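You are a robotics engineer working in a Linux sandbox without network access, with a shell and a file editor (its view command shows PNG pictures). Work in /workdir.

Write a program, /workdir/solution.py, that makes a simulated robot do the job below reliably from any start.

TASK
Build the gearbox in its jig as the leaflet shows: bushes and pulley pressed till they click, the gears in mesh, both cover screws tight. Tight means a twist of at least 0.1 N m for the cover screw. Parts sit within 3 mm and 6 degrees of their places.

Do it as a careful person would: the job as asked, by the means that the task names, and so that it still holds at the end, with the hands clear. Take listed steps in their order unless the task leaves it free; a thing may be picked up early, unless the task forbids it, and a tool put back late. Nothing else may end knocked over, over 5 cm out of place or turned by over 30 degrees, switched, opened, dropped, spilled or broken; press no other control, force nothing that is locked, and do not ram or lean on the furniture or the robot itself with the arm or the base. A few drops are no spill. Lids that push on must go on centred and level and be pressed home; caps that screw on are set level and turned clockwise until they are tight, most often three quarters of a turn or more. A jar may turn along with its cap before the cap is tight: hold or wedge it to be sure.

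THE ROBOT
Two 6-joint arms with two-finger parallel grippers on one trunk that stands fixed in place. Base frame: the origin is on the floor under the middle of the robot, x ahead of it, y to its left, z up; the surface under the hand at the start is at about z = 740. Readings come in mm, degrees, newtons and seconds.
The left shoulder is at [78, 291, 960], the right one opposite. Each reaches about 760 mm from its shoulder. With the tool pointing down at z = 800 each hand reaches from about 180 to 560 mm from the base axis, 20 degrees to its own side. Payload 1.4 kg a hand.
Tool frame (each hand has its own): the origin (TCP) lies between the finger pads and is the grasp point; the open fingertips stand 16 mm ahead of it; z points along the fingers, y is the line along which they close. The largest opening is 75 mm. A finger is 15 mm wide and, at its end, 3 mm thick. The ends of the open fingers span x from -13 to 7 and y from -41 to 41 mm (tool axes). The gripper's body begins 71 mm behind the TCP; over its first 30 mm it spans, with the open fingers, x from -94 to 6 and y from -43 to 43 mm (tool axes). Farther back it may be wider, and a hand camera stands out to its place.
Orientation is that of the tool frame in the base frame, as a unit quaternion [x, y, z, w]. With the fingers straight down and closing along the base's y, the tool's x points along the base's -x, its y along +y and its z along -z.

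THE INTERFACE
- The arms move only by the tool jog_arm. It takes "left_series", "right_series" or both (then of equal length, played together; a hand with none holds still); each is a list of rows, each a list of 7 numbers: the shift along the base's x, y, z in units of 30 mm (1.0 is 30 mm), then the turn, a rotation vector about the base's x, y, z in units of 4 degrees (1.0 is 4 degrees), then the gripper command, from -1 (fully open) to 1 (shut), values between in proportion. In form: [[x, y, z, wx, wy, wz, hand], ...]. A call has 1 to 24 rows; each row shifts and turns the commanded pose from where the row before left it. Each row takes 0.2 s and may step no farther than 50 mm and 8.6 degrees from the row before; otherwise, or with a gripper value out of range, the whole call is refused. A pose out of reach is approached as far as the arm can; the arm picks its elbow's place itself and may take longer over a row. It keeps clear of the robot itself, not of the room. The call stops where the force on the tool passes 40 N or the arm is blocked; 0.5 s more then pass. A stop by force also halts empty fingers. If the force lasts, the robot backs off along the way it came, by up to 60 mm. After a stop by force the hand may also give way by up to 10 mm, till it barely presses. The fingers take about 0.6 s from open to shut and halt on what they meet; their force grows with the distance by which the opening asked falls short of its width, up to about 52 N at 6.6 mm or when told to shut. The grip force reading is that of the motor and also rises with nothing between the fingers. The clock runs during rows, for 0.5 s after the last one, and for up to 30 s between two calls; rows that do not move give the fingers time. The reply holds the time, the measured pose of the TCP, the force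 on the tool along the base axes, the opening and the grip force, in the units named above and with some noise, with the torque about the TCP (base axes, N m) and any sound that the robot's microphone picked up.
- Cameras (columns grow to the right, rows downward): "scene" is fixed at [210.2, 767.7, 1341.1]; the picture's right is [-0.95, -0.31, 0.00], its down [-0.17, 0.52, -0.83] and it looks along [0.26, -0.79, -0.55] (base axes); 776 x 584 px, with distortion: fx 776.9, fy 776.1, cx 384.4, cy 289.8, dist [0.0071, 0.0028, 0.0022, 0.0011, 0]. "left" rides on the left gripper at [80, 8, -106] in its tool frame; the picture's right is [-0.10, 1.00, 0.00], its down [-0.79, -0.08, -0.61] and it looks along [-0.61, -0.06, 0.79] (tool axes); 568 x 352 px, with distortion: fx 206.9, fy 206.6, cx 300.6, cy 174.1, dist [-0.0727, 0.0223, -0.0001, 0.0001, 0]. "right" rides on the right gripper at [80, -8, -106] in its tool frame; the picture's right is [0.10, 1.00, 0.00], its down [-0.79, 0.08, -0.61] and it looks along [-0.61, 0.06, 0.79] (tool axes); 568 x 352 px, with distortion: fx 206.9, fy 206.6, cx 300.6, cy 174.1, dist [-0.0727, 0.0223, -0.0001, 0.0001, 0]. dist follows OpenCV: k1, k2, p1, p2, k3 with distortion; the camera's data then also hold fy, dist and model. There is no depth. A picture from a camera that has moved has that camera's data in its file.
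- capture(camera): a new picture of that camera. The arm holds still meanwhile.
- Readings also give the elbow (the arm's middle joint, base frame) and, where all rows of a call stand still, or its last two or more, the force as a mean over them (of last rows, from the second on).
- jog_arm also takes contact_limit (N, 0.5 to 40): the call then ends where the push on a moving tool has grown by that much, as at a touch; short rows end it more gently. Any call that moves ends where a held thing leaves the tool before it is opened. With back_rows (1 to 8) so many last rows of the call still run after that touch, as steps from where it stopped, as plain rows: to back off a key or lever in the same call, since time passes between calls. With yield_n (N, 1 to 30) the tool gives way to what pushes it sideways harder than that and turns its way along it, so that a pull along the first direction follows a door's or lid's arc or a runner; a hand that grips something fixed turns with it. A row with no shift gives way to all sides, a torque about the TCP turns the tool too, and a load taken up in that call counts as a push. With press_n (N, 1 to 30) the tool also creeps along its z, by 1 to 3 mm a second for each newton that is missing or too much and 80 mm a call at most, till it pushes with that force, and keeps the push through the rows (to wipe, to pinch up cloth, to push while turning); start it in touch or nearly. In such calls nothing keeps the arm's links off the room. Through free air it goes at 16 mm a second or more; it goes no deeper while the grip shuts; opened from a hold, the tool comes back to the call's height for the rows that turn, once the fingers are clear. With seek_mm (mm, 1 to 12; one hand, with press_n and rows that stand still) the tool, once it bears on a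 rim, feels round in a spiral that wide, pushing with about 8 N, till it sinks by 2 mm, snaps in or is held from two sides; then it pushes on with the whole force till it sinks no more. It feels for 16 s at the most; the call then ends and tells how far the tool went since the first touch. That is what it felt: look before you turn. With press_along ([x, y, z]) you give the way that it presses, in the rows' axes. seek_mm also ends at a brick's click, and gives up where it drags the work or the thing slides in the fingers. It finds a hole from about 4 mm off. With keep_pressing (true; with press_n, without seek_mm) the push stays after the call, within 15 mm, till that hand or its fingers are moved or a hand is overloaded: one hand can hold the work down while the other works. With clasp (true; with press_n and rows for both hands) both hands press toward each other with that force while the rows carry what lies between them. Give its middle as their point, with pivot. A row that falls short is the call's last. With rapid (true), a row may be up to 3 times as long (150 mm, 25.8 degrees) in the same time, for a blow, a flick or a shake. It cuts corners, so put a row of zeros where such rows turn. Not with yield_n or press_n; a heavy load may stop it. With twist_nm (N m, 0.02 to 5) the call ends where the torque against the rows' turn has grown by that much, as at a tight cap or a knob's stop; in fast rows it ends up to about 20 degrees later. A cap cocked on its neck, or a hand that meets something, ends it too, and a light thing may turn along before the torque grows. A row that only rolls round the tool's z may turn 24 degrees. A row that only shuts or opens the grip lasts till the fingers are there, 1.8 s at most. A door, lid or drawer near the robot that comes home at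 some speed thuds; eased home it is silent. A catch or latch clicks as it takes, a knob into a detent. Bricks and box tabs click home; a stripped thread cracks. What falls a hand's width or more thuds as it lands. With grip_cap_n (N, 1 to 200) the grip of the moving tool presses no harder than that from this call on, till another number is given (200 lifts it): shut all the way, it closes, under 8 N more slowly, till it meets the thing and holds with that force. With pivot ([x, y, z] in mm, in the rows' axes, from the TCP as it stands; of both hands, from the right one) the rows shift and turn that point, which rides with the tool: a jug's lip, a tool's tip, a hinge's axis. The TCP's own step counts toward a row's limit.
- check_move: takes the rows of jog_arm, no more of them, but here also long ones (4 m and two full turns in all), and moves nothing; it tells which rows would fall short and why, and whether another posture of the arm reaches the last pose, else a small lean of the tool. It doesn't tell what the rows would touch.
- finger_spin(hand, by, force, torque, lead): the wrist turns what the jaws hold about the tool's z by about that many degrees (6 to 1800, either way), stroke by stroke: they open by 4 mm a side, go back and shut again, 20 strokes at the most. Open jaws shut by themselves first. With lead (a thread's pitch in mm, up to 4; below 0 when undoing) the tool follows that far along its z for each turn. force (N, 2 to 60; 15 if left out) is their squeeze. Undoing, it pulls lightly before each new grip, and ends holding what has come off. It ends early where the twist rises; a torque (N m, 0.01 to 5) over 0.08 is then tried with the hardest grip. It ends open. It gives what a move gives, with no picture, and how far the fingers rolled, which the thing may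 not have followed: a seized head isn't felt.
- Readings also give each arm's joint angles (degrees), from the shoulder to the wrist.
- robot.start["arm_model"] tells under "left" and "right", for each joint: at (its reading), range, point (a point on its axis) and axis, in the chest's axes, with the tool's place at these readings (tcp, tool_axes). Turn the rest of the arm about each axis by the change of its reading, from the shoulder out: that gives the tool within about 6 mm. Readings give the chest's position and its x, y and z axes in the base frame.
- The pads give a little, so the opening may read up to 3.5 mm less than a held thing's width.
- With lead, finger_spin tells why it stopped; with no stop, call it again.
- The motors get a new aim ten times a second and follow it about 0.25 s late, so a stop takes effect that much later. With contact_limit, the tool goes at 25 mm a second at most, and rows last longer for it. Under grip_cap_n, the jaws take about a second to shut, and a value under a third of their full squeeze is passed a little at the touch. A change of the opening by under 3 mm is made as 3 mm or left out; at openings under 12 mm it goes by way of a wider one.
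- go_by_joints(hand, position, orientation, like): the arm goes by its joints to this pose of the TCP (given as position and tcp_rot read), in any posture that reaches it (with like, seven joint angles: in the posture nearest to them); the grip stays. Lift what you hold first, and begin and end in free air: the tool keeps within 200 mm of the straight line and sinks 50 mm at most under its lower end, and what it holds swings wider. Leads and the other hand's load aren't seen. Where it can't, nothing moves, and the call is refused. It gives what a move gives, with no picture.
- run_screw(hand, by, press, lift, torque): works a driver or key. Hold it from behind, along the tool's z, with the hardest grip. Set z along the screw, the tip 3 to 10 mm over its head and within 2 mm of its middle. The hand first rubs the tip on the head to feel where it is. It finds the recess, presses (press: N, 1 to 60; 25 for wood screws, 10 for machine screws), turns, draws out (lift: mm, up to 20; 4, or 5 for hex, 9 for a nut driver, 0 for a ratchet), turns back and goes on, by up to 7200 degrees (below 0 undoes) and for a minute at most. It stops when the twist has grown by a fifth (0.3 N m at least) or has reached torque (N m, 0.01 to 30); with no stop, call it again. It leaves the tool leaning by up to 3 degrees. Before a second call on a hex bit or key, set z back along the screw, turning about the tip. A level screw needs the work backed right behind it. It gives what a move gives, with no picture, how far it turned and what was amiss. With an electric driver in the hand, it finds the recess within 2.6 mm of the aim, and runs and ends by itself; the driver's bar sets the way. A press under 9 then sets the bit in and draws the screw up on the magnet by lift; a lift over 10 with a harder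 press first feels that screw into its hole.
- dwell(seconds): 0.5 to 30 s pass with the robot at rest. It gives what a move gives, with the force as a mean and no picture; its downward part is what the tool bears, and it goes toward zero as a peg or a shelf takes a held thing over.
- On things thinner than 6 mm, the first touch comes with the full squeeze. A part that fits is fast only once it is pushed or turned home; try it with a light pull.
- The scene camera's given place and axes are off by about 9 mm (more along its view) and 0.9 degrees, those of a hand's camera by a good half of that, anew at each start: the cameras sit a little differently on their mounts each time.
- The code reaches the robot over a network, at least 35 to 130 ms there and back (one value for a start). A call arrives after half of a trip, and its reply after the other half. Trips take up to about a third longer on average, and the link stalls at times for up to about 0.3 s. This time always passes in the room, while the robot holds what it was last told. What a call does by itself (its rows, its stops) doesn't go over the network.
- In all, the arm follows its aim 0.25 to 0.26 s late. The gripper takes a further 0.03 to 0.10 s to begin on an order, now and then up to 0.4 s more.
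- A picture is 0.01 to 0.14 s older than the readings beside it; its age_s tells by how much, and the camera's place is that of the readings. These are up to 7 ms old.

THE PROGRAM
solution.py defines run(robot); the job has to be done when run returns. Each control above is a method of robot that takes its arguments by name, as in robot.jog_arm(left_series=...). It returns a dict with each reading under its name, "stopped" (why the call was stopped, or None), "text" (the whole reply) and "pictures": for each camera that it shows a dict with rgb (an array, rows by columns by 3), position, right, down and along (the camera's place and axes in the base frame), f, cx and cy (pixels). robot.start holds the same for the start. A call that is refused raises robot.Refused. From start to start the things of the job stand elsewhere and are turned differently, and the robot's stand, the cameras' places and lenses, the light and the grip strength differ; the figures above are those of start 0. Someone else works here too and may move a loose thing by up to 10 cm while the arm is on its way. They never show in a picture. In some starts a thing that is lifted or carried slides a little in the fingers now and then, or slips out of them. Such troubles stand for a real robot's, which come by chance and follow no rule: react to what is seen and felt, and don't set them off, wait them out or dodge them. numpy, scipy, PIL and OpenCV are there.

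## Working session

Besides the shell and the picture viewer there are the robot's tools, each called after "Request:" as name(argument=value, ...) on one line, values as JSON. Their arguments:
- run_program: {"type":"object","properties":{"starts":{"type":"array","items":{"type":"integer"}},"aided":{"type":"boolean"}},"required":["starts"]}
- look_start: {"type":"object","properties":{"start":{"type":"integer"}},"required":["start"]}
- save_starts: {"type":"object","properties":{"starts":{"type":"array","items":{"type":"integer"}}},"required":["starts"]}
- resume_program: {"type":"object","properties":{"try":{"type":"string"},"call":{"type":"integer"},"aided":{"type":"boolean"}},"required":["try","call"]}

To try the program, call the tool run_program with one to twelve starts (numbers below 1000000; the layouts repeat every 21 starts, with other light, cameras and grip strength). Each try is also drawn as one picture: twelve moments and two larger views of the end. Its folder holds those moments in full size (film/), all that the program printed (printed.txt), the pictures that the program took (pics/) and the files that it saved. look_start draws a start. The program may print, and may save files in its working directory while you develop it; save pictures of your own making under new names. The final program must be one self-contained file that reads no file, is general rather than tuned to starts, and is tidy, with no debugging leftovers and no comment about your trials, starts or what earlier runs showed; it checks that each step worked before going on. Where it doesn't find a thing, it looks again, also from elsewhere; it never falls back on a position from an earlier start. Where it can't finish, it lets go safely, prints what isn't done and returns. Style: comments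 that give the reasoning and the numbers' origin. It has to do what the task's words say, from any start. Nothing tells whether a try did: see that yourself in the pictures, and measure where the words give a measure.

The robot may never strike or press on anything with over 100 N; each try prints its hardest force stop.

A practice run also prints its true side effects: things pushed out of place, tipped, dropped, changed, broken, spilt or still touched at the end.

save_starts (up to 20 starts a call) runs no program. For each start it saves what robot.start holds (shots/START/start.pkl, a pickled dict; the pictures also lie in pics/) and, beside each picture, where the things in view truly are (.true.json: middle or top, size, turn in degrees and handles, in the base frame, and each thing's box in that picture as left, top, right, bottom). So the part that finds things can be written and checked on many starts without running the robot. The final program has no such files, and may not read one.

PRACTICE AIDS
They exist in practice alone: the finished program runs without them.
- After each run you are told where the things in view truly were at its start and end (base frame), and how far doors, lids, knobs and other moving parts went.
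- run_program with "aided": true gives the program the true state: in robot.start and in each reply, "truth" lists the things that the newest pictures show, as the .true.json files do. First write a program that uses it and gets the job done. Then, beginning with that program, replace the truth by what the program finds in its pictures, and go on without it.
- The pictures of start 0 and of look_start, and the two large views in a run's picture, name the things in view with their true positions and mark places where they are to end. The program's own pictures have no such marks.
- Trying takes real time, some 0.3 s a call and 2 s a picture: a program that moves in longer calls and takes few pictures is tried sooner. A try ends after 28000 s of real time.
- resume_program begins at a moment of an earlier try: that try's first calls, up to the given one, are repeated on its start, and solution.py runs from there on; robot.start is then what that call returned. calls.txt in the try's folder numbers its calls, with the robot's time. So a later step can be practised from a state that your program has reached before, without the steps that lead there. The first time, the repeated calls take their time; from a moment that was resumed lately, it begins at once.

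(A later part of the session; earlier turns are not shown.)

```bash
cd /workdir && ls && wc -l src/*.py *.py
```

```text
__pycache__
aid.py
ba.py
cal1.py
cal2.py
cal3.py
cal_0.pkl
cal_1.pkl
cal_19.pkl
cal_5.pkl
collect.py
crop.py
dev.py
devlib.py
ex1.py
ex2.py
ex3.py
ex4.py
ex5.py
ex6.py
ex7.py
ex8.py
ex9.py
fake.py
fing.py
fingers.pkl
fit_finger.py
fitbox.py
kin0.py
lag.py
m0.py
m1.py
m2.py
m3.py
m4.py
mont.py
pics
pl1.py
pl2.py
plot.py
poses0.pkl
poses1.pkl
runs
shots
show.py
solution.py
src
start0
t.py
v
views.py
    90 src/a_base.py
    58 src/b_kin.py
   131 src/c_shapes.py
    23 src/d_colours.py
   223 src/e_vision.py
   125 src/f_world.py
   222 src/g_arm.py
   158 src/h_cell.py
   168 src/i_plan.py
   105 src/j_hands.py
    90 aid.py
    49 ba.py
    34 cal1.py
    17 cal2.py
    38 cal3.py
    74 collect.py
     6 crop.py
    28 dev.py
    21 devlib.py
    16 ex1.py
    20 ex2.py
    27 ex3.py
    19 ex4.py
    19 ex5.py
    14 ex6.py
    23 ex7.py
    21 ex8.py
    18 ex9.py
    20 fake.py
    17 fing.py
    52 fit_finger.py
    33 fitbox.py
    30 kin0.py
    15 lag.py
    25 m0.py
    88 m1.py
    17 m2.py
    31 m3.py
    39 m4.py
    11 mont.py
    22 pl1.py
    11 pl2.py
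    18 plot.py
    18 show.py
     2 solution.py
    13 t.py
    25 views.py
  2324 total
```

```bash
cd /workdir && cat src/a_base.py src/b_kin.py src/c_shapes.py src/d_colours.py
```

```text
import functools
import itertools

import cv2
import numpy as np
from scipy.spatial import ConvexHull
from scipy.spatial.transform import Rotation

# Lengths are mm, angles degrees, forces N. A pose is a 4 x 4 matrix.
TABLE = 740.0                       # height of the bench top, from the robot's description
UP = np.array([0.0, 0.0, 1.0])
SIDES = ("left", "right")
OTHER = {"left": "right", "right": "left"}


class Failed(Exception):
    """A step did not work; the message says what was seen or felt."""


# ---------------------------------------------------------------- poses

def pose(at=(0, 0, 0), rot=None):
    T = np.eye(4)
    T[:3, 3] = at
    if rot is not None:
        T[:3, :3] = rot
    return T


def turn(vector):
    """Rotation matrix of a rotation vector in degrees."""
    return cv2.Rodrigues(np.radians(np.asarray(vector, float)))[0]


def turn_of(R):
    """Rotation vector in degrees of a rotation matrix."""
    return Rotation.from_matrix(R[:3, :3]).as_rotvec(degrees=True)


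def upright(x, y, z, yaw=0.0):
    return pose((x, y, z), turn((0, 0, yaw)))


def inverse(T):
    return pose(-T[:3, :3].T @ T[:3, 3], T[:3, :3].T)


def apply(T, points):
    return np.asarray(points, float) @ T[:3, :3].T + T[:3, 3]


def shifted(T, by):
    return pose(T[:3, 3] + by, T[:3, :3])


def nudged(T, step):
    """T after a shift step[:3] and a turn step[3:] about its own origin, both in base axes."""
    return pose(T[:3, 3] + step[:3], turn(step[3:]) @ T[:3, :3])


def step_between(A, B):
    """The step with which nudged() takes A to B."""
    return np.r_[B[:3, 3] - A[:3, 3], turn_of(B[:3, :3] @ A[:3, :3].T)]


def norm(v):
    return np.sqrt(np.sum(np.square(v), axis=-1))


def unit(v):
    return v / np.maximum(norm(v), 1e-9)[..., None]


def heading(v):
    return np.degrees(np.arctan2(v[1], v[0]))


def wrap(angle, period=360.0):
    return (angle + period / 2) % period - period / 2


def lean(T):
    """Angle between a pose's z axis and the vertical."""
    return np.degrees(np.arccos(np.clip(T[2, 2], -1, 1)))


def tool_axes(yaw, pitch):
    """Fingers down and closing level. They point `pitch` degrees outward, away from the
    hand camera, in the compass direction `yaw`."""
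    return turn((0, 0, yaw)) @ turn((0, 180 - pitch, 0))
from a_base import *
# ---------------------------------------------------------------- kinematics

# Link lengths and limits as robot.start["arm_model"] gives them. Joint angles are counted so that
# both arms share one formula: swing, shoulder, elbow, wrist pitch, wrist side tilt, roll.
BASES = {"left": np.array([60.1, 300.0, 960.0]), "right": np.array([60.1, -300.0, 960.0])}
SHOULDER_OUT, UPPER_ARM, WRIST_LINK = 20.0, 264.0, 74.0
FOREARM, FOREARM_BEND = np.hypot(245.0, 60.0), np.arctan2(60.0, 245.0)
WRIST_IN_TOOL = np.array([-44.0, 0.0, -166.3])
LOWEST = np.array([-148.0, -88.0, 2.0, -88.0, -88.0, -118.0])
HIGHEST = np.array([148.0, 118.0, 175.0, 88.0, 88.0, 118.0])


def forward(side, joints):
    """The tool's pose, and a point on and the direction of each joint's axis."""
    swing, shoulder, elbow, pitch, tilt, roll = joints
    plane = turn((0, 0, swing))
    out, across = plane[:, 0], plane[:, 1]
    points = [BASES[side], BASES[side] + SHOULDER_OUT * out]
    for length, from_up in ((UPPER_ARM, np.radians(shoulder)),
                            (FOREARM, np.radians(shoulder + elbow) - FOREARM_BEND),
                            (WRIST_LINK, np.radians(shoulder + elbow + pitch))):
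        points.append(points[-1] + length * (np.sin(from_up) * out + np.cos(from_up) * UP))
    wrist = plane @ turn((0, shoulder + elbow + pitch - 180, 0))
    R = wrist @ turn((tilt, 0, 0)) @ turn((0, 0, roll)) @ np.diag([-1.0, 1.0, -1.0])
    axes = [UP, across, across, across, wrist[:, 0], -R[:, 2]]
    return pose(points[-1] - R @ WRIST_IN_TOOL, R), np.array(points + points[-1:]), np.array(axes)


def joints_for(side, T):
    """Joint angles for one or many tool poses, and how many degrees they have to spare.

    The last two axes meet in the arm's plane, so the solution is closed. A pose beyond the
    stretched arm gets a negative spare, as does one beyond a joint's stop."""
    R = T[..., :3, :3]
    wrist = T[..., :3, 3] + R @ WRIST_IN_TOOL - BASES[side]
    swing = np.arctan2(wrist[..., 1], wrist[..., 0])
    out, across = np.stack([np.cos(swing), np.sin(swing), 0 * swing], -1), np.stack([-np.sin(swing), np.cos(swing), 0 * swing], -1)
    z = R[..., 2]
    tilt = np.arcsin(np.clip(np.sum(z * across, -1), -1, 1))
    from_up = np.arctan2(np.sum(z * out, -1), z[..., 2]) % (2 * np.pi)
    roll = np.arctan2(-np.sum(R[..., 0] * across, -1), np.sum(R[..., 1] * across, -1))
    a = norm(wrist[..., :2]) - SHOULDER_OUT - WRIST_LINK * np.sin(from_up)
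    b = wrist[..., 2] - WRIST_LINK * np.cos(from_up)
    cosine = (a * a + b * b - UPPER_ARM ** 2 - FOREARM ** 2) / (2 * UPPER_ARM * FOREARM)
    bend = np.arccos(np.clip(cosine, -1, 1))
    shoulder = np.arctan2(a, b) - np.arctan2(FOREARM * np.sin(bend), UPPER_ARM + FOREARM * np.cos(bend))
    elbow = bend + FOREARM_BEND
    joints = np.degrees(np.stack([swing, shoulder, elbow, from_up - shoulder - elbow, tilt, roll], -1))
    spare = np.minimum(joints - LOWEST, HIGHEST - joints).min(-1)
    # Near full stretch a degree of bend is worth little reach, so count 1.5 mm of reach as a degree.
    return joints, np.minimum(spare, (UPPER_ARM + FOREARM - np.hypot(a, b)) / 1.5)


def spare_at(joints):
    """Degrees to spare at these joint angles; the elbow counts from the stretched arm."""
    span = np.sqrt(UPPER_ARM ** 2 + FOREARM ** 2 + 2 * UPPER_ARM * FOREARM * np.cos(np.radians(joints[2]) - FOREARM_BEND))
    return min(np.minimum(joints - LOWEST, HIGHEST - joints).min(), (UPPER_ARM + FOREARM - span) / 1.5)
from a_base import *
# ---------------------------------------------------------------- shapes

(GREEN, WHITE, BROWN, BLACK, BRASS, RED, BLUE, CREAM, STEEL, GLASS, UNKNOWN) = range(11)


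class Block:
    """A convex solid of one material: the hull of some corners, its edges rounded by `bevel`."""

    def __init__(self, corners, material, bevel=0.0, outlined=True):
        corners = np.asarray(corners, float)
        hull = ConvexHull(corners)
        self.material, self.bevel, self.corners = material, bevel, corners[hull.vertices]
        self.planes = np.unique(hull.equations.round(4), axis=0)
        self.middle = (corners.min(0) + corners.max(0)) / 2
        self.reach = norm(corners - self.middle).max()
        self.edges = []
        for face, near in enumerate(hull.neighbors if outlined else ()):
            for other in near[near > face]:
                n1, n2 = hull.equations[[face, other], :3]
                if n1 @ n2 < 0.999:
                    a, b = corners[np.intersect1d(hull.simplices[face], hull.simplices[other])]
                    self.edges.append((a, b, n1, n2))

    def outline(self, eye, spacing):
        """Points and tangents along the edges that part the solid from what is behind it."""
        for a, b, n1, n2 in self.edges:
            if (n1 @ (eye - a)) * (n2 @ (eye - a)) >= 0:
                continue
            length = norm(b - a)
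            count = max(1, int(length / spacing((a + b) / 2)))
            margin = min(0.3, (1.0 + self.bevel) / length)
            share = margin + (1 - 2 * margin) * (np.arange(count) + 0.5) / count
            points = a + share[:, None] * (b - a)
            along = (b - a) / length
            # The outline of a rounded edge runs round the centre line of the rounding.
            out = unit(np.cross(along, points - eye))
            out *= np.sign(out @ (n1 + n2))[:, None]
            points = points + self.bevel * (out - (n1 + n2) / (1 + n1 @ n2))
            yield points, np.tile(along, (count, 1))


class Round(Block):
    """A cylinder or cone about the z axis through `at`."""

    def __init__(self, z0, z1, r0, material, r1=None, at=(0, 0), bevel=0.0):
        self.ends = ((z0, r0), (z1, r0 if r1 is None else r1))
        self.at = np.array([*at, 0.0])
        rim = circle(np.arange(16) * np.pi / 8)
        super().__init__(np.vstack([self.at + r * 1.01 * rim + z * UP for z, r in self.ends]),
                         material, bevel, outlined=False)

    def outline(self, eye, spacing):
        (z0, r0), (z1, r1) = self.ends
        eye, b = eye - self.at, self.bevel
        slope = (r1 - r0) / (z1 - z0)
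        # The side faces the eye between two tangent lines, `half` either way of its bearing.
        bearing = np.arctan2(eye[1], eye[0])
        half = np.arccos(np.clip((r0 + slope * (eye[2] - z0)) / max(norm(eye[:2]), 1e-6), -1, 1))
        step = spacing(self.middle)
        if 0 < half < np.pi:
            count = max(2, int((z1 - z0) / step))
            z = z0 + b + (z1 - z0 - 2 * b) * (np.arange(count) + 0.5) / count
            for radial in circle(bearing + np.array([-half, half])):
                points = (r0 + slope * (z - z0))[:, None] * radial + z[:, None] * UP
                yield points + self.at, np.tile(unit(UP + slope * radial), (count, 1))
        for z, r, outward in ((z0, r0, -1), (z1, r1, 1)):
            count = max(12, int(2 * np.pi * r / step))
            angles = np.arange(count) * 2 * np.pi / count
            side_seen = np.abs(wrap(angles - bearing, 2 * np.pi)) < half
            angles = angles[side_seen != (outward * (eye[2] - z) > 0)]
            radial, along = circle(angles), circle(angles + np.pi / 2)
            points = (r - b) * radial + (z - outward * b) * UP
            out = unit(np.cross(along, points - eye))
            out *= np.sign(np.sum(out * (radial + outward * UP), axis=1))[:, None]
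            yield points + b * out + self.at, along


def circle(angles):
    return np.stack([np.cos(angles), np.sin(angles), np.zeros_like(angles)], axis=-1)


def box(xs, ys, zs, material, bevel=0.0):
    return Block(list(itertools.product(xs, ys, zs)), material, bevel)


class Thing:
    """Solids that move together. `bores` lists round holes as (x, y, z of the mouth, radius)."""

    def __init__(self, name, solids, T=None, bores=()):
        self.name, self.solids, self.T, self.bores = name, solids, T, bores
        corners = np.vstack([s.corners for s in solids])
        self.low, self.high = corners.min(0), corners.max(0)
        self.middle = (self.low + self.high) / 2
        self.reach = norm(corners - self.middle).max()

    @property
    def at(self):
        return self.T[:3, 3]


def near_ray(origin, rays, middle, reach):
    """Which unit rays pass through a ball."""
    gap = middle - origin
    along = rays @ gap
    return (gap @ gap - along ** 2 < reach ** 2) & (along > -reach)


def cast(origin, rays, things):
    """For unit rays from one point: the distance, material and number of the first thing hit."""
    depth = np.full(len(rays), 1e6)
    material = np.full(len(rays), UNKNOWN)
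    owner = np.full(len(rays), -1)
    for number, thing in enumerate(things):
        close = np.flatnonzero(near_ray(origin, rays, apply(thing.T, thing.middle), thing.reach))
        if not len(close):
            continue
        eye, local = apply(inverse(thing.T), origin), rays[close] @ thing.T[:3, :3]
        for solid in thing.solids:
            some = np.flatnonzero(near_ray(eye, local, solid.middle, solid.reach))
            if not len(some):
                continue
            rate = local[some] @ solid.planes[:, :3].T
            rate[np.abs(rate) < 1e-9] = 1e-9
            crossing = -(solid.planes[:, :3] @ eye + solid.planes[:, 3]) / rate
            enter = np.where(rate < 0, crossing, -1e9).max(1)
            leave = np.where(rate > 0, crossing, 1e9).min(1)
            hit = (enter < leave) & (enter > 0) & (enter < depth[close[some]])
            index = close[some[hit]]
            depth[index], material[index], owner[index] = enter[hit], solid.material, number
    return depth, material, owner
from c_shapes import *
# bootstrap colours
PROTO={GREEN:[(60,110,78),(40,70,50)],WHITE:[(190,188,178),(120,122,115)],BROWN:[(115,65,40),(65,38,22)],BLACK:[(55,55,58),(25,27,27)],BRASS:[(190,160,70),(70,70,20),(45,50,18)],
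RED:[(150,25,25),(80,18,18)],BLUE:[(50,95,160),(25,50,90)],CREAM:[(215,205,165),(110,100,70)],STEEL:[(130,140,125),(70,90,72),(220,220,215)],GLASS:[(90,120,120)]}
def feats(rgb,table):
    c=np.log((rgb+8.)/(np.array(table)+8.))
    return np.stack([c[...,0]-c[...,1],c[...,2]-c[...,1],c.mean(-1)],-1)
def table_colour(rgb):
    p=rgb[::4,::4].reshape(-1,3).astype(np.float32)
    g=np.log((p[:,1]+8)/(p[:,0]+8))+0.5*np.log((p[:,1]+8)/(p[:,2]+8))
    return np.median(p[g>=np.percentile(g,85)],0)
def classify(rgb):
    f=feats(rgb.astype(np.float32),table_colour(rgb)).astype(np.float32)
    L=np.zeros(rgb.shape[:2]+(11,),np.float32)
    for k,ps in PROTO.items():
        for p in ps:
            m=feats(np.array(p,float),(56,108,76))
            s=np.array([0.12,0.12,0.35])*(1.6 if k in(RED,BLUE,BRASS) else 1)
            L[...,k]=np.maximum(L[...,k],1/(1+(((f-m)/s)**2).sum(-1)/4)**3)
    L/=L.max(-1,keepdims=True)+1e-6
    colour=np.sqrt(rgb.astype(np.float32)/table_colour(rgb).mean())
    colour=colour+1.0*(colour-colour.mean(-1,keepdims=True))
    return colour.astype(np.float32),L
```

```bash
cd /workdir && cat src/e_vision.py src/f_world.py
```

```text
from c_shapes import *
from d_colours import *
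# ---------------------------------------------------------------- pictures and model fitting

class View:
    """One picture with the pose T of its camera (x right, y down, z along the view)."""

    def __init__(self, picture, side=None):
        self.side, self.rgb = side, picture["rgb"]
        self.height, self.width = self.rgb.shape[:2]
        self.focal = np.array([picture["f"], picture.get("fy", picture["f"])])
        self.centre = np.array([picture["cx"], picture["cy"]])
        self.dist = np.array(picture.get("dist", np.zeros(5)), float)
        axes = np.array([picture["right"], picture["down"], picture["along"]]).T
        self.given = pose(picture["position"], Rotation.from_matrix(axes).as_matrix())
        self.T = self.given.copy()
        self.colour, self.likely = classify(self.rgb)
        light = (self.rgb / np.float32(255)) ** 2.2
        self.light = 2 * light - light.mean(2, keepdims=True)               # with hue counting double

    @property
    def eye(self):
        return self.T[:3, 3]

    def project(self, points):
        """Pixels of base-frame points; those behind or far beside the lens land far outside."""
        local = (np.atleast_2d(points) - self.eye) @ self.T[:3, :3]
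        depth = np.maximum(local[:, 2], 0.4 * norm(local[:, :2]) + 1e-6)
        x, y = local[:, 0] / depth, local[:, 1] / depth
        k1, k2, p1, p2, k3 = self.dist
        rr = x * x + y * y
        gain = 1 + rr * (k1 + rr * (k2 + rr * k3))
        bent = np.stack([x * gain + 2 * p1 * x * y + p2 * (rr + 2 * x * x),
                         y * gain + 2 * p2 * x * y + p1 * (rr + 2 * y * y)], axis=1)
        return bent * self.focal + self.centre

    def rays(self, pixels):
        flat = (np.atleast_2d(pixels) - self.centre) / self.focal
        flat = cv2.undistortPointsIter(flat[:, None], np.eye(3), self.dist, None, None,
                                       (cv2.TERM_CRITERIA_COUNT, 12, 0))[:, 0]
        return unit(np.c_[flat, np.ones(len(flat))]) @ self.T[:3, :3].T

    def on_level(self, pixels, z):
        """Where the pixels' rays meet the level plane at height z."""
        rays = self.rays(pixels)
        return self.eye + rays * ((z - self.eye[2]) / np.minimum(rays[:, 2], -1e-3))[:, None]

    def shows(self, pixels, margin=0):
        return ((pixels >= margin) & (pixels <= np.array([self.width, self.height]) - 1 - margin)).all(-1)

    def slopes(self, points):
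        """Pixels per mm that each point moves along the base axes: n x 2 x 3."""
        here = self.project(points)
        return np.stack([(self.project(points + 0.01 * axis) - here) / 0.01 for axis in np.eye(3)], axis=2)


def sample(image, pixels):
    pixels = pixels.astype(np.float32)
    return cv2.remap(image, pixels[..., 0], pixels[..., 1], cv2.INTER_CUBIC, borderMode=cv2.BORDER_REPLICATE)


class Edges:
    """The outline points of some things that a view should show, given all the things there are."""

    def __init__(self, view, things, scene, spacing=2.5):
        self.view = view
        points, tangents, owners, bevels = [np.zeros((0, 3))], [np.zeros((0, 3))], [np.zeros(0, int)], [np.zeros(0)]
        for thing in things:
            eye = apply(inverse(thing.T), view.eye)
            for solid in thing.solids:
                for p, t in solid.outline(eye, lambda at: spacing * norm(at - eye) / view.focal[0]):
                    points.append(apply(thing.T, p))
                    tangents.append(t @ thing.T[:3, :3].T)
                    owners.append(np.full(len(p), scene.index(thing)))
                    bevels.append(np.full(len(p), solid.bevel))
        points, tangents, owners = np.vstack(points), np.vstack(tangents), np.concatenate(owners)
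        pixels = view.project(points)
        keep = view.shows(pixels, 4)
        self.points, self.pixels, self.owners = points[keep], pixels[keep], owners[keep]
        along = unit(view.project(self.points + 0.1 * tangents[keep]) - self.pixels)
        self.normals = along[:, ::-1] * [1, -1]
        self.sides = np.zeros((len(self.points), 2), int)
        if not len(self.points):
            return
        # Probe 1.5 pixels to either side: an edge counts where two materials meet, one of them
        # this thing's, and nothing else stands in front.
        distance = norm(self.points - view.eye)
        wide = 1.5 + 0.5 * np.concatenate(bevels)[keep] * view.focal[0] / distance
        probes = self.pixels + np.array([-wide, wide])[..., None] * self.normals
        depth, material, owner = (a.reshape(2, -1) for a in cast(view.eye, view.rays(probes.reshape(-1, 2)), scene))
        mine = owner == self.owners
        slack = 3 + 0.04 * distance
        hidden = ((depth < distance - np.where(mine, 2.5 * slack, slack)).any(0))
        self.sides = material.T
        self.keep(mine.any(0) & ~hidden & (material[0] != material[1]))

    def keep(self, which):
        for name in ("points", "pixels", "normals", "sides", "owners"):
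            setattr(self, name, getattr(self, name)[which])

    def __len__(self):
        return len(self.points)

    def agreement(self, pixels):
        """How well (0 to 1) the two materials flank each edge, were it at these pixels (... x n x 2)."""
        view, product = self.view, 1.0
        for column, sign in enumerate((-1, 1)):
            u, v = np.moveaxis(np.rint(pixels + sign * 1.8 * self.normals).astype(int), -1, 0)
            u, v = u.clip(0, view.width - 1), v.clip(0, view.height - 1)
            own = view.likely[v, u, self.sides[:, column]]
            rival = view.likely[v, u, self.sides[:, 1 - column]]
            product = product * np.where(self.sides[:, column] == UNKNOWN, 1 - rival, own * (1 - 0.7 * rival))
        return np.sqrt(product)

    def measure(self, reach):
        """Search `reach` pixels across each edge. Gives the pixels found and their weights."""
        steps = np.arange(-reach - 2, reach + 2.01, 0.5)
        line = self.pixels + steps[:, None, None] * self.normals
        colour = sample(self.view.colour, line)
        change = norm(colour[2:] - colour[:-2])
        contrast = norm(colour[4:] - colour[:-4])[2:-2]
        fits = self.agreement(line[4:-4])
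        score = fits * change[3:-3] / (change[3:-3] + 0.15) * np.exp(-0.3 * (steps[4:-4, None] / reach) ** 2)
        n, best = np.arange(len(self)), score.argmax(0)
        # A lens blurs the light itself, so the edge lies where that, not the picture's value, changes
        # fastest from the one side's colour to the other's.
        light = sample(self.view.light, line)
        direction = unit(light[best + 7, n] - light[best + 1, n])
        near = np.clip(best + 4 + np.arange(-4, 5)[:, None], 1, len(steps) - 2)
        rate = np.sum((light[near + 1, n] - light[near - 1, n]) * direction, axis=2)
        top = rate[1:-1].argmax(0) + 1
        before, peak, after = rate[top - 1, n], rate[top, n], rate[top + 1, n]
        fine = np.clip(0.5 * (before - after) / np.minimum(before - 2 * peak + after, -1e-6), -1, 1)
        offset = steps[best + 4] + 0.5 * (top - 4 + fine)
        weight = fits[best, n] * np.clip(contrast[best, n] / 0.25, 0, 1)
        return self.pixels + offset[:, None] * self.normals, np.where(weight > 0.15, weight, 0.0)


EDGE_NOISE = 0.5        # pixels; neighbouring edge points err together, so more than one point's scatter


def edge_rows(edges, found, points, about):
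    """Misses in pixels of edge points now at `points`, and their change with a nudge about `about`."""
    miss = np.sum((found - edges.view.project(points)) * edges.normals, axis=1)
    slope = np.einsum("ni,nij->nj", edges.normals, edges.view.slopes(points))
    return miss, np.c_[slope, np.radians(np.cross(points - about, slope))]


def robust(miss, weight, reach):
    return weight / (1 + (miss / (0.25 + 0.17 * reach)) ** 2) ** 2 / EDGE_NOISE ** 2


def searches(start):
    """Search widths in pixels, narrowing from `start`."""
    return [r for r in (20, 12, 7, 4) if r < 1.4 * start] + [2.5, 1.5]


def swing_view(view, landmarks, scene, spread):
    """Turn a view's camera, by up to `spread` degrees each way, to where the landmarks match best."""
    edges = Edges(view, landmarks, scene, 5)
    if len(edges) < 10:
        return
    rows = np.radians(np.cross((edges.points - view.eye)[:, None], view.slopes(edges.points)))
    steps = np.linspace(-spread, spread, 2 * int(np.ceil(spread / 0.7)) + 1)
    turns = np.array(list(itertools.product(steps, repeat=3)))
    turns = turns[norm(turns) <= 1.1 * spread]
    scores = [edges.agreement(edges.pixels - np.einsum("nij,kj->kni", rows, some)).sum(1) for some in np.array_split(turns, 8)]
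    view.T = nudged(view.T, np.r_[0, 0, 0, turns[np.concatenate(scores).argmax()]])


def fit_view(view, landmarks, scene, prior, spread, start=4, nearest=-np.inf):
    """Move a view's camera till the landmarks' outlines match. The camera is expected at `prior`
    with the covariance `spread`; scene() lists all things that may hide the landmarks.

    Gives what the picture alone says (a stiffness and a pull at the pose found) and how many
    of how many edge points match."""
    stiffness = np.linalg.inv(spread)
    seen, matched, expected = np.zeros((6, 6)), 0, 0
    for reach in searches(start):
        edges = Edges(view, landmarks, scene(), 2.5 if reach < 4 else 4)
        edges.keep(edges.points[:, 2] > nearest)
        if len(edges) < 6:
            break
        found, weight = edges.measure(reach)
        for _ in range(4):
            miss, rows = edge_rows(edges, found, edges.points, view.eye)
            w = robust(miss, weight, reach)
            seen = (rows.T * w) @ rows
            view.T = nudged(view.T, np.linalg.solve(seen + stiffness, stiffness @ step_between(view.T, prior) - (rows.T * w) @ miss))
        matched, expected = int(np.sum((np.abs(miss) < 1) & (weight > 0))), len(edges)
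    return seen, stiffness @ step_between(prior, view.T), matched, expected


def fit_thing(thing, sightings, spread, start=4):
    """Move a thing till its outline matches in all sightings, each a view and the things it shows.

    spread is the covariance of a nudge from the pose it has now. Gives the new covariance and
    the share of the outline that matches."""
    prior, stiffness = thing.T.copy(), np.linalg.inv(spread)
    normal, matched, expected = stiffness, 0, 0
    for reach in searches(start):
        measured = []
        for view, scene in sightings:
            edges = Edges(view, [thing], scene, 1.5 if thing.reach < 40 else 2.5)
            if len(edges) > 3:
                measured.append((edges, apply(inverse(thing.T), edges.points), *edges.measure(reach)))
        for _ in range(4):
            normal, wish, matched, expected = stiffness, stiffness @ step_between(thing.T, prior), 0, 0
            for edges, local, found, weight in measured:
                miss, rows = edge_rows(edges, found, apply(thing.T, local), thing.at)
                w = robust(miss, weight, reach) * (0.6 if thing.reach < 40 else 1)
                normal, wish = normal + (rows.T * w) @ rows, wish + (rows.T * w) @ miss
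                matched, expected = matched + np.sum((np.abs(miss) < 1) & (weight > 0)), expected + len(edges)
            thing.T = nudged(thing.T, np.linalg.solve(normal, wish))
    return np.linalg.inv(normal), matched / max(expected, 8)


def spread_of(R=np.eye(3), shift=(0, 0, 0), turns=(0, 0, 0), lever=(0, 0, 0)):
    """Covariance of a nudge whose standard deviations are given along the axes R. The turns are
    about a point from which `lever` leads to the pose's origin."""
    axes = np.kron(np.eye(2), R[:3, :3])
    axes[:3, 3:] = np.radians(np.cross(R[:3, :3].T, lever)).T
    return axes @ np.diag(np.maximum(np.r_[shift, turns], 0.01) ** 2) @ axes.T
from c_shapes import *
# ---------------------------------------------------------------- the kit, the bench and the hands

def fixtures(jig):
    """The bench and what is screwed to it or belongs to the other kit, placed from the jig's middle."""
    plate = [box((-47.7, 47.7), (-94.8, 94.8), (0, 10), WHITE, 1.4)]
    for a in (-1, 1):
        plate.append(box((-18, 18), (a * 72.3, a * 84.5), (10, 17), BROWN, 0.2))
        for b in (-1, 1):
            plate.append(box((a * 29.8, a * 42), (b * 44, b * 66.1), (10, 17), BROWN, 0.2))
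            plate.append(Round(10, 11.7, 3.3, BLACK, at=(a * 40, b * 87)))
    solids = {
        "bench": [box((-238, 500), (-900, 315), (-30, 0), GREEN)],
        "jig": plate,
        "rack": [box((-174.8, -5.2), (-216.8, -183.2), (0, 17.7), BROWN), box((-190, 10), (-210, -190), (0, 4), UNKNOWN)],
        "holder": [box((43.1, 76.9), (-166.9, -133.1), (0, 31.8), BROWN), box((50, 70), (-181, -119), (0, 4), UNKNOWN)],
        "driver": [Round(31, 52, 3, UNKNOWN, at=(60, -150)), Round(48, 112, 13, UNKNOWN, at=(60, -150))],
        "other kit": [box((-175, -45), (-330, -294), (0, 52), UNKNOWN), box((-175, -45), (-398, -362), (0, 46), UNKNOWN),
                      box((-164, -108), (-322, -302), (50, 130), UNKNOWN), box((-75, -53), (-348, -276), (50, 112), UNKNOWN),
                      box((-165, -55), (-390, -370), (40, 106), UNKNOWN), box((-15, 25), (-340, -280), (0, 45), UNKNOWN),
                      box((-200, 40), (-720, -410), (0, 44), UNKNOWN)],
        "leaflets": [Block([(143, -176, 0), (188, 257, 0), (280, -190, 275), (325, 243, 275), (400, -203, 0), (445, 230, 0)], UNKNOWN),
                     Block([(108, -320, 0), (108, -750, 0), (245, -320, 275), (245, -750, 275), (370, -320, 0), (370, -750, 0)], UNKNOWN)],
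    }
    return {name: Thing(name, parts, upright(*jig, TABLE)) for name, parts in solids.items()}


def case_solids():
    ends = [box((s * 58, s * 72), (-29.5, 29.5), (0, 26), BLACK, 2.7) for s in (-1, 1)]
    sides = [box((-72, 72), (s * 25.5, s * 29.5), (0, 26), BLACK, 2.7) for s in (-1, 1)]
    return ends + sides + [box((-60, 60), (-26, 26), (0, 8), BLACK)]


SHAPES = {
    "case": case_solids,
    "cover": lambda: [box((-72, 72), (-29.5, 29.5), (0, 23), GLASS, 2.7)],
    "bush": lambda: [Round(0, 5.5, 5.9, BRASS), Round(5.5, 14, 7.05, BRASS, bevel=0.3)],
    "stepped shaft": lambda: [Round(0, 48, 4, STEEL), Round(48, 60, 3, STEEL)],
    "short shaft": lambda: [Round(0, 46, 4, STEEL)],
    "black shaft": lambda: [Round(0, 66, 4, BLACK)],
    "cream gear": lambda: [Round(0, 7.8, 23.55, CREAM), Round(7.8, 26, 10.2, CREAM)],
    "pinion": lambda: [Round(0, 8.3, 10.3, BRASS), Round(8.3, 26, 6.7, BRASS)],
    "spacer": lambda: [Round(0, 9, 7, RED, bevel=0.3)],
    "blue gear": lambda: [Round(0, 7, 23.55, BLUE), Round(7, 17, 8.1, BLUE)],
    "screw": lambda: [Round(0, 30, 2.4, STEEL), Round(30, 33.3, 4.8, STEEL, bevel=0.8)],
    "pulley": lambda: [Round(0, 2.5, 16, RED), Round(2.5, 7, 15, RED, 12), Round(7, 11.5, 12, RED, 15), Round(11.5, 14, 16, RED)],
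}

# Masses in kg from volume and material; the other parts are too light to matter.
MASSES = {"case": 0.14, "cover": 0.11, "pinion": 0.03, "black shaft": 0.025, "stepped shaft": 0.02, "short shaft": 0.02}

# Cross-sections of a finger in the tool frame, measured in pictures from the other hand: z, the x of
# its front and back edges, and how far the inner and the outer face lie from the pad at these edges.
FINGER = ((16, 4.4, -5.3, 0.15, 2.5, 0.15, 1.7), (13.5, 7.2, -8.3, -0.1, 2.3, -0.1, 1.9), (-11, 7.2, -32.5, 0.5, 6.3, 1.3, 3.8),
          (-34, 7.5, -55, 2.5, 14.6, 3.2, 6.2), (-58, 8, -80, 3, 23, 4, 18))


def camera_mount(side):
    """The hand camera's nominal pose in the tool frame, from the robot's description."""
    mirror = 1 if side == "left" else -1
    along = unit(np.array([-0.609, -0.061 * mirror, 0.791]))
    right = unit(np.cross(along, UP)) * 1.0
    return pose((80, 8 * mirror, -106), np.array([right, np.cross(along, right), along]).T)


def finger_solids(opening, material=UNKNOWN):
    solids = []
    for sign in (-1, 1):
        rings = [[(x, sign * (opening / 2 + y), z) for x, y in zip((front, front, back, back), faces)]
                 for z, front, back, *faces in FINGER]
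        solids += [Block(a + b, material) for a, b in zip(rings, rings[1:])]
    return solids


@functools.cache
def hand_solids(side, opening, whole=True):
    mount = camera_mount(side)
    camera = apply(mount, list(itertools.product((-14, 14), (-14, 14), (-28, -0.5))))
    in_view = finger_solids(opening) + [
        box((-94, 8), (-45, 45), (-101, -66), UNKNOWN),
        box((-84, 9), (-opening / 2 - 26, opening / 2 + 26), (-74, -56), UNKNOWN)]
    behind = [Round(-195, -101, 33, UNKNOWN, at=(-44, 0)), Block(camera, UNKNOWN),
              box((-12, 80), (mount[1, 3] - 8, mount[1, 3] + 8), (-150, -118), UNKNOWN)]
    return in_view + behind if whole else in_view


def surface_points(solids, spacing):
    """Points over the solids' faces and on all their corners; spacing(middle of a solid) says how close."""
    points = []
    for solid in solids:
        step, some = spacing(solid.middle), []
        for a, b, c in solid.corners[ConvexHull(solid.corners).simplices]:
            n = int(np.ceil(max(norm(a - b), norm(b - c), norm(a - c)) / step))
            i, j = np.triu_indices(n + 1)
            some.append(a + np.outer(i, b - a) / n + np.outer(n - j, c - a) / n)
        some = np.vstack([solid.corners, *some])
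        first = np.unique(np.rint(some / (0.8 * step)), axis=0, return_index=True)[1]
        points += [some[first], solid.corners[:8 if len(solid.corners) <= 16 else 0]]
    return np.vstack(points)


def gap_to(points, thing, beyond=60.0):
    """For each point, its distance to the thing's nearest solid (a little less near edges),
    or `beyond` where it is farther than that."""
    gap = np.zeros(len(points)) + beyond
    local = apply(inverse(thing.T), points)
    close = np.flatnonzero(np.maximum(thing.low - local, local - thing.high).max(1) < beyond)
    if len(close):
        local = local[close]
        gap[close] = np.min([gap[close]] + [(local @ s.planes[:, :3].T + s.planes[:, 3]).max(1) for s in thing.solids], axis=0)
    return gap


def lying(x, y, yaw):
    """A screw's pose on the bench, its tip at x, y. It rests on tip and head, so it rises by 5 degrees."""
    return pose((x, y, TABLE + 2.2), turn((0, 0, yaw)) @ turn((0, 85, 0)))


class Part(Thing):
    """A loose part of the kit. It is `sure` while its pose is known well enough to steer by."""

    def __init__(self, name, T):
        super().__init__(name, SHAPES[name](), T)
        self.skin = surface_points(self.solids, lambda middle: 6 if self.reach > 20 else 4)
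        self.sure, self.sightings = False, []
```

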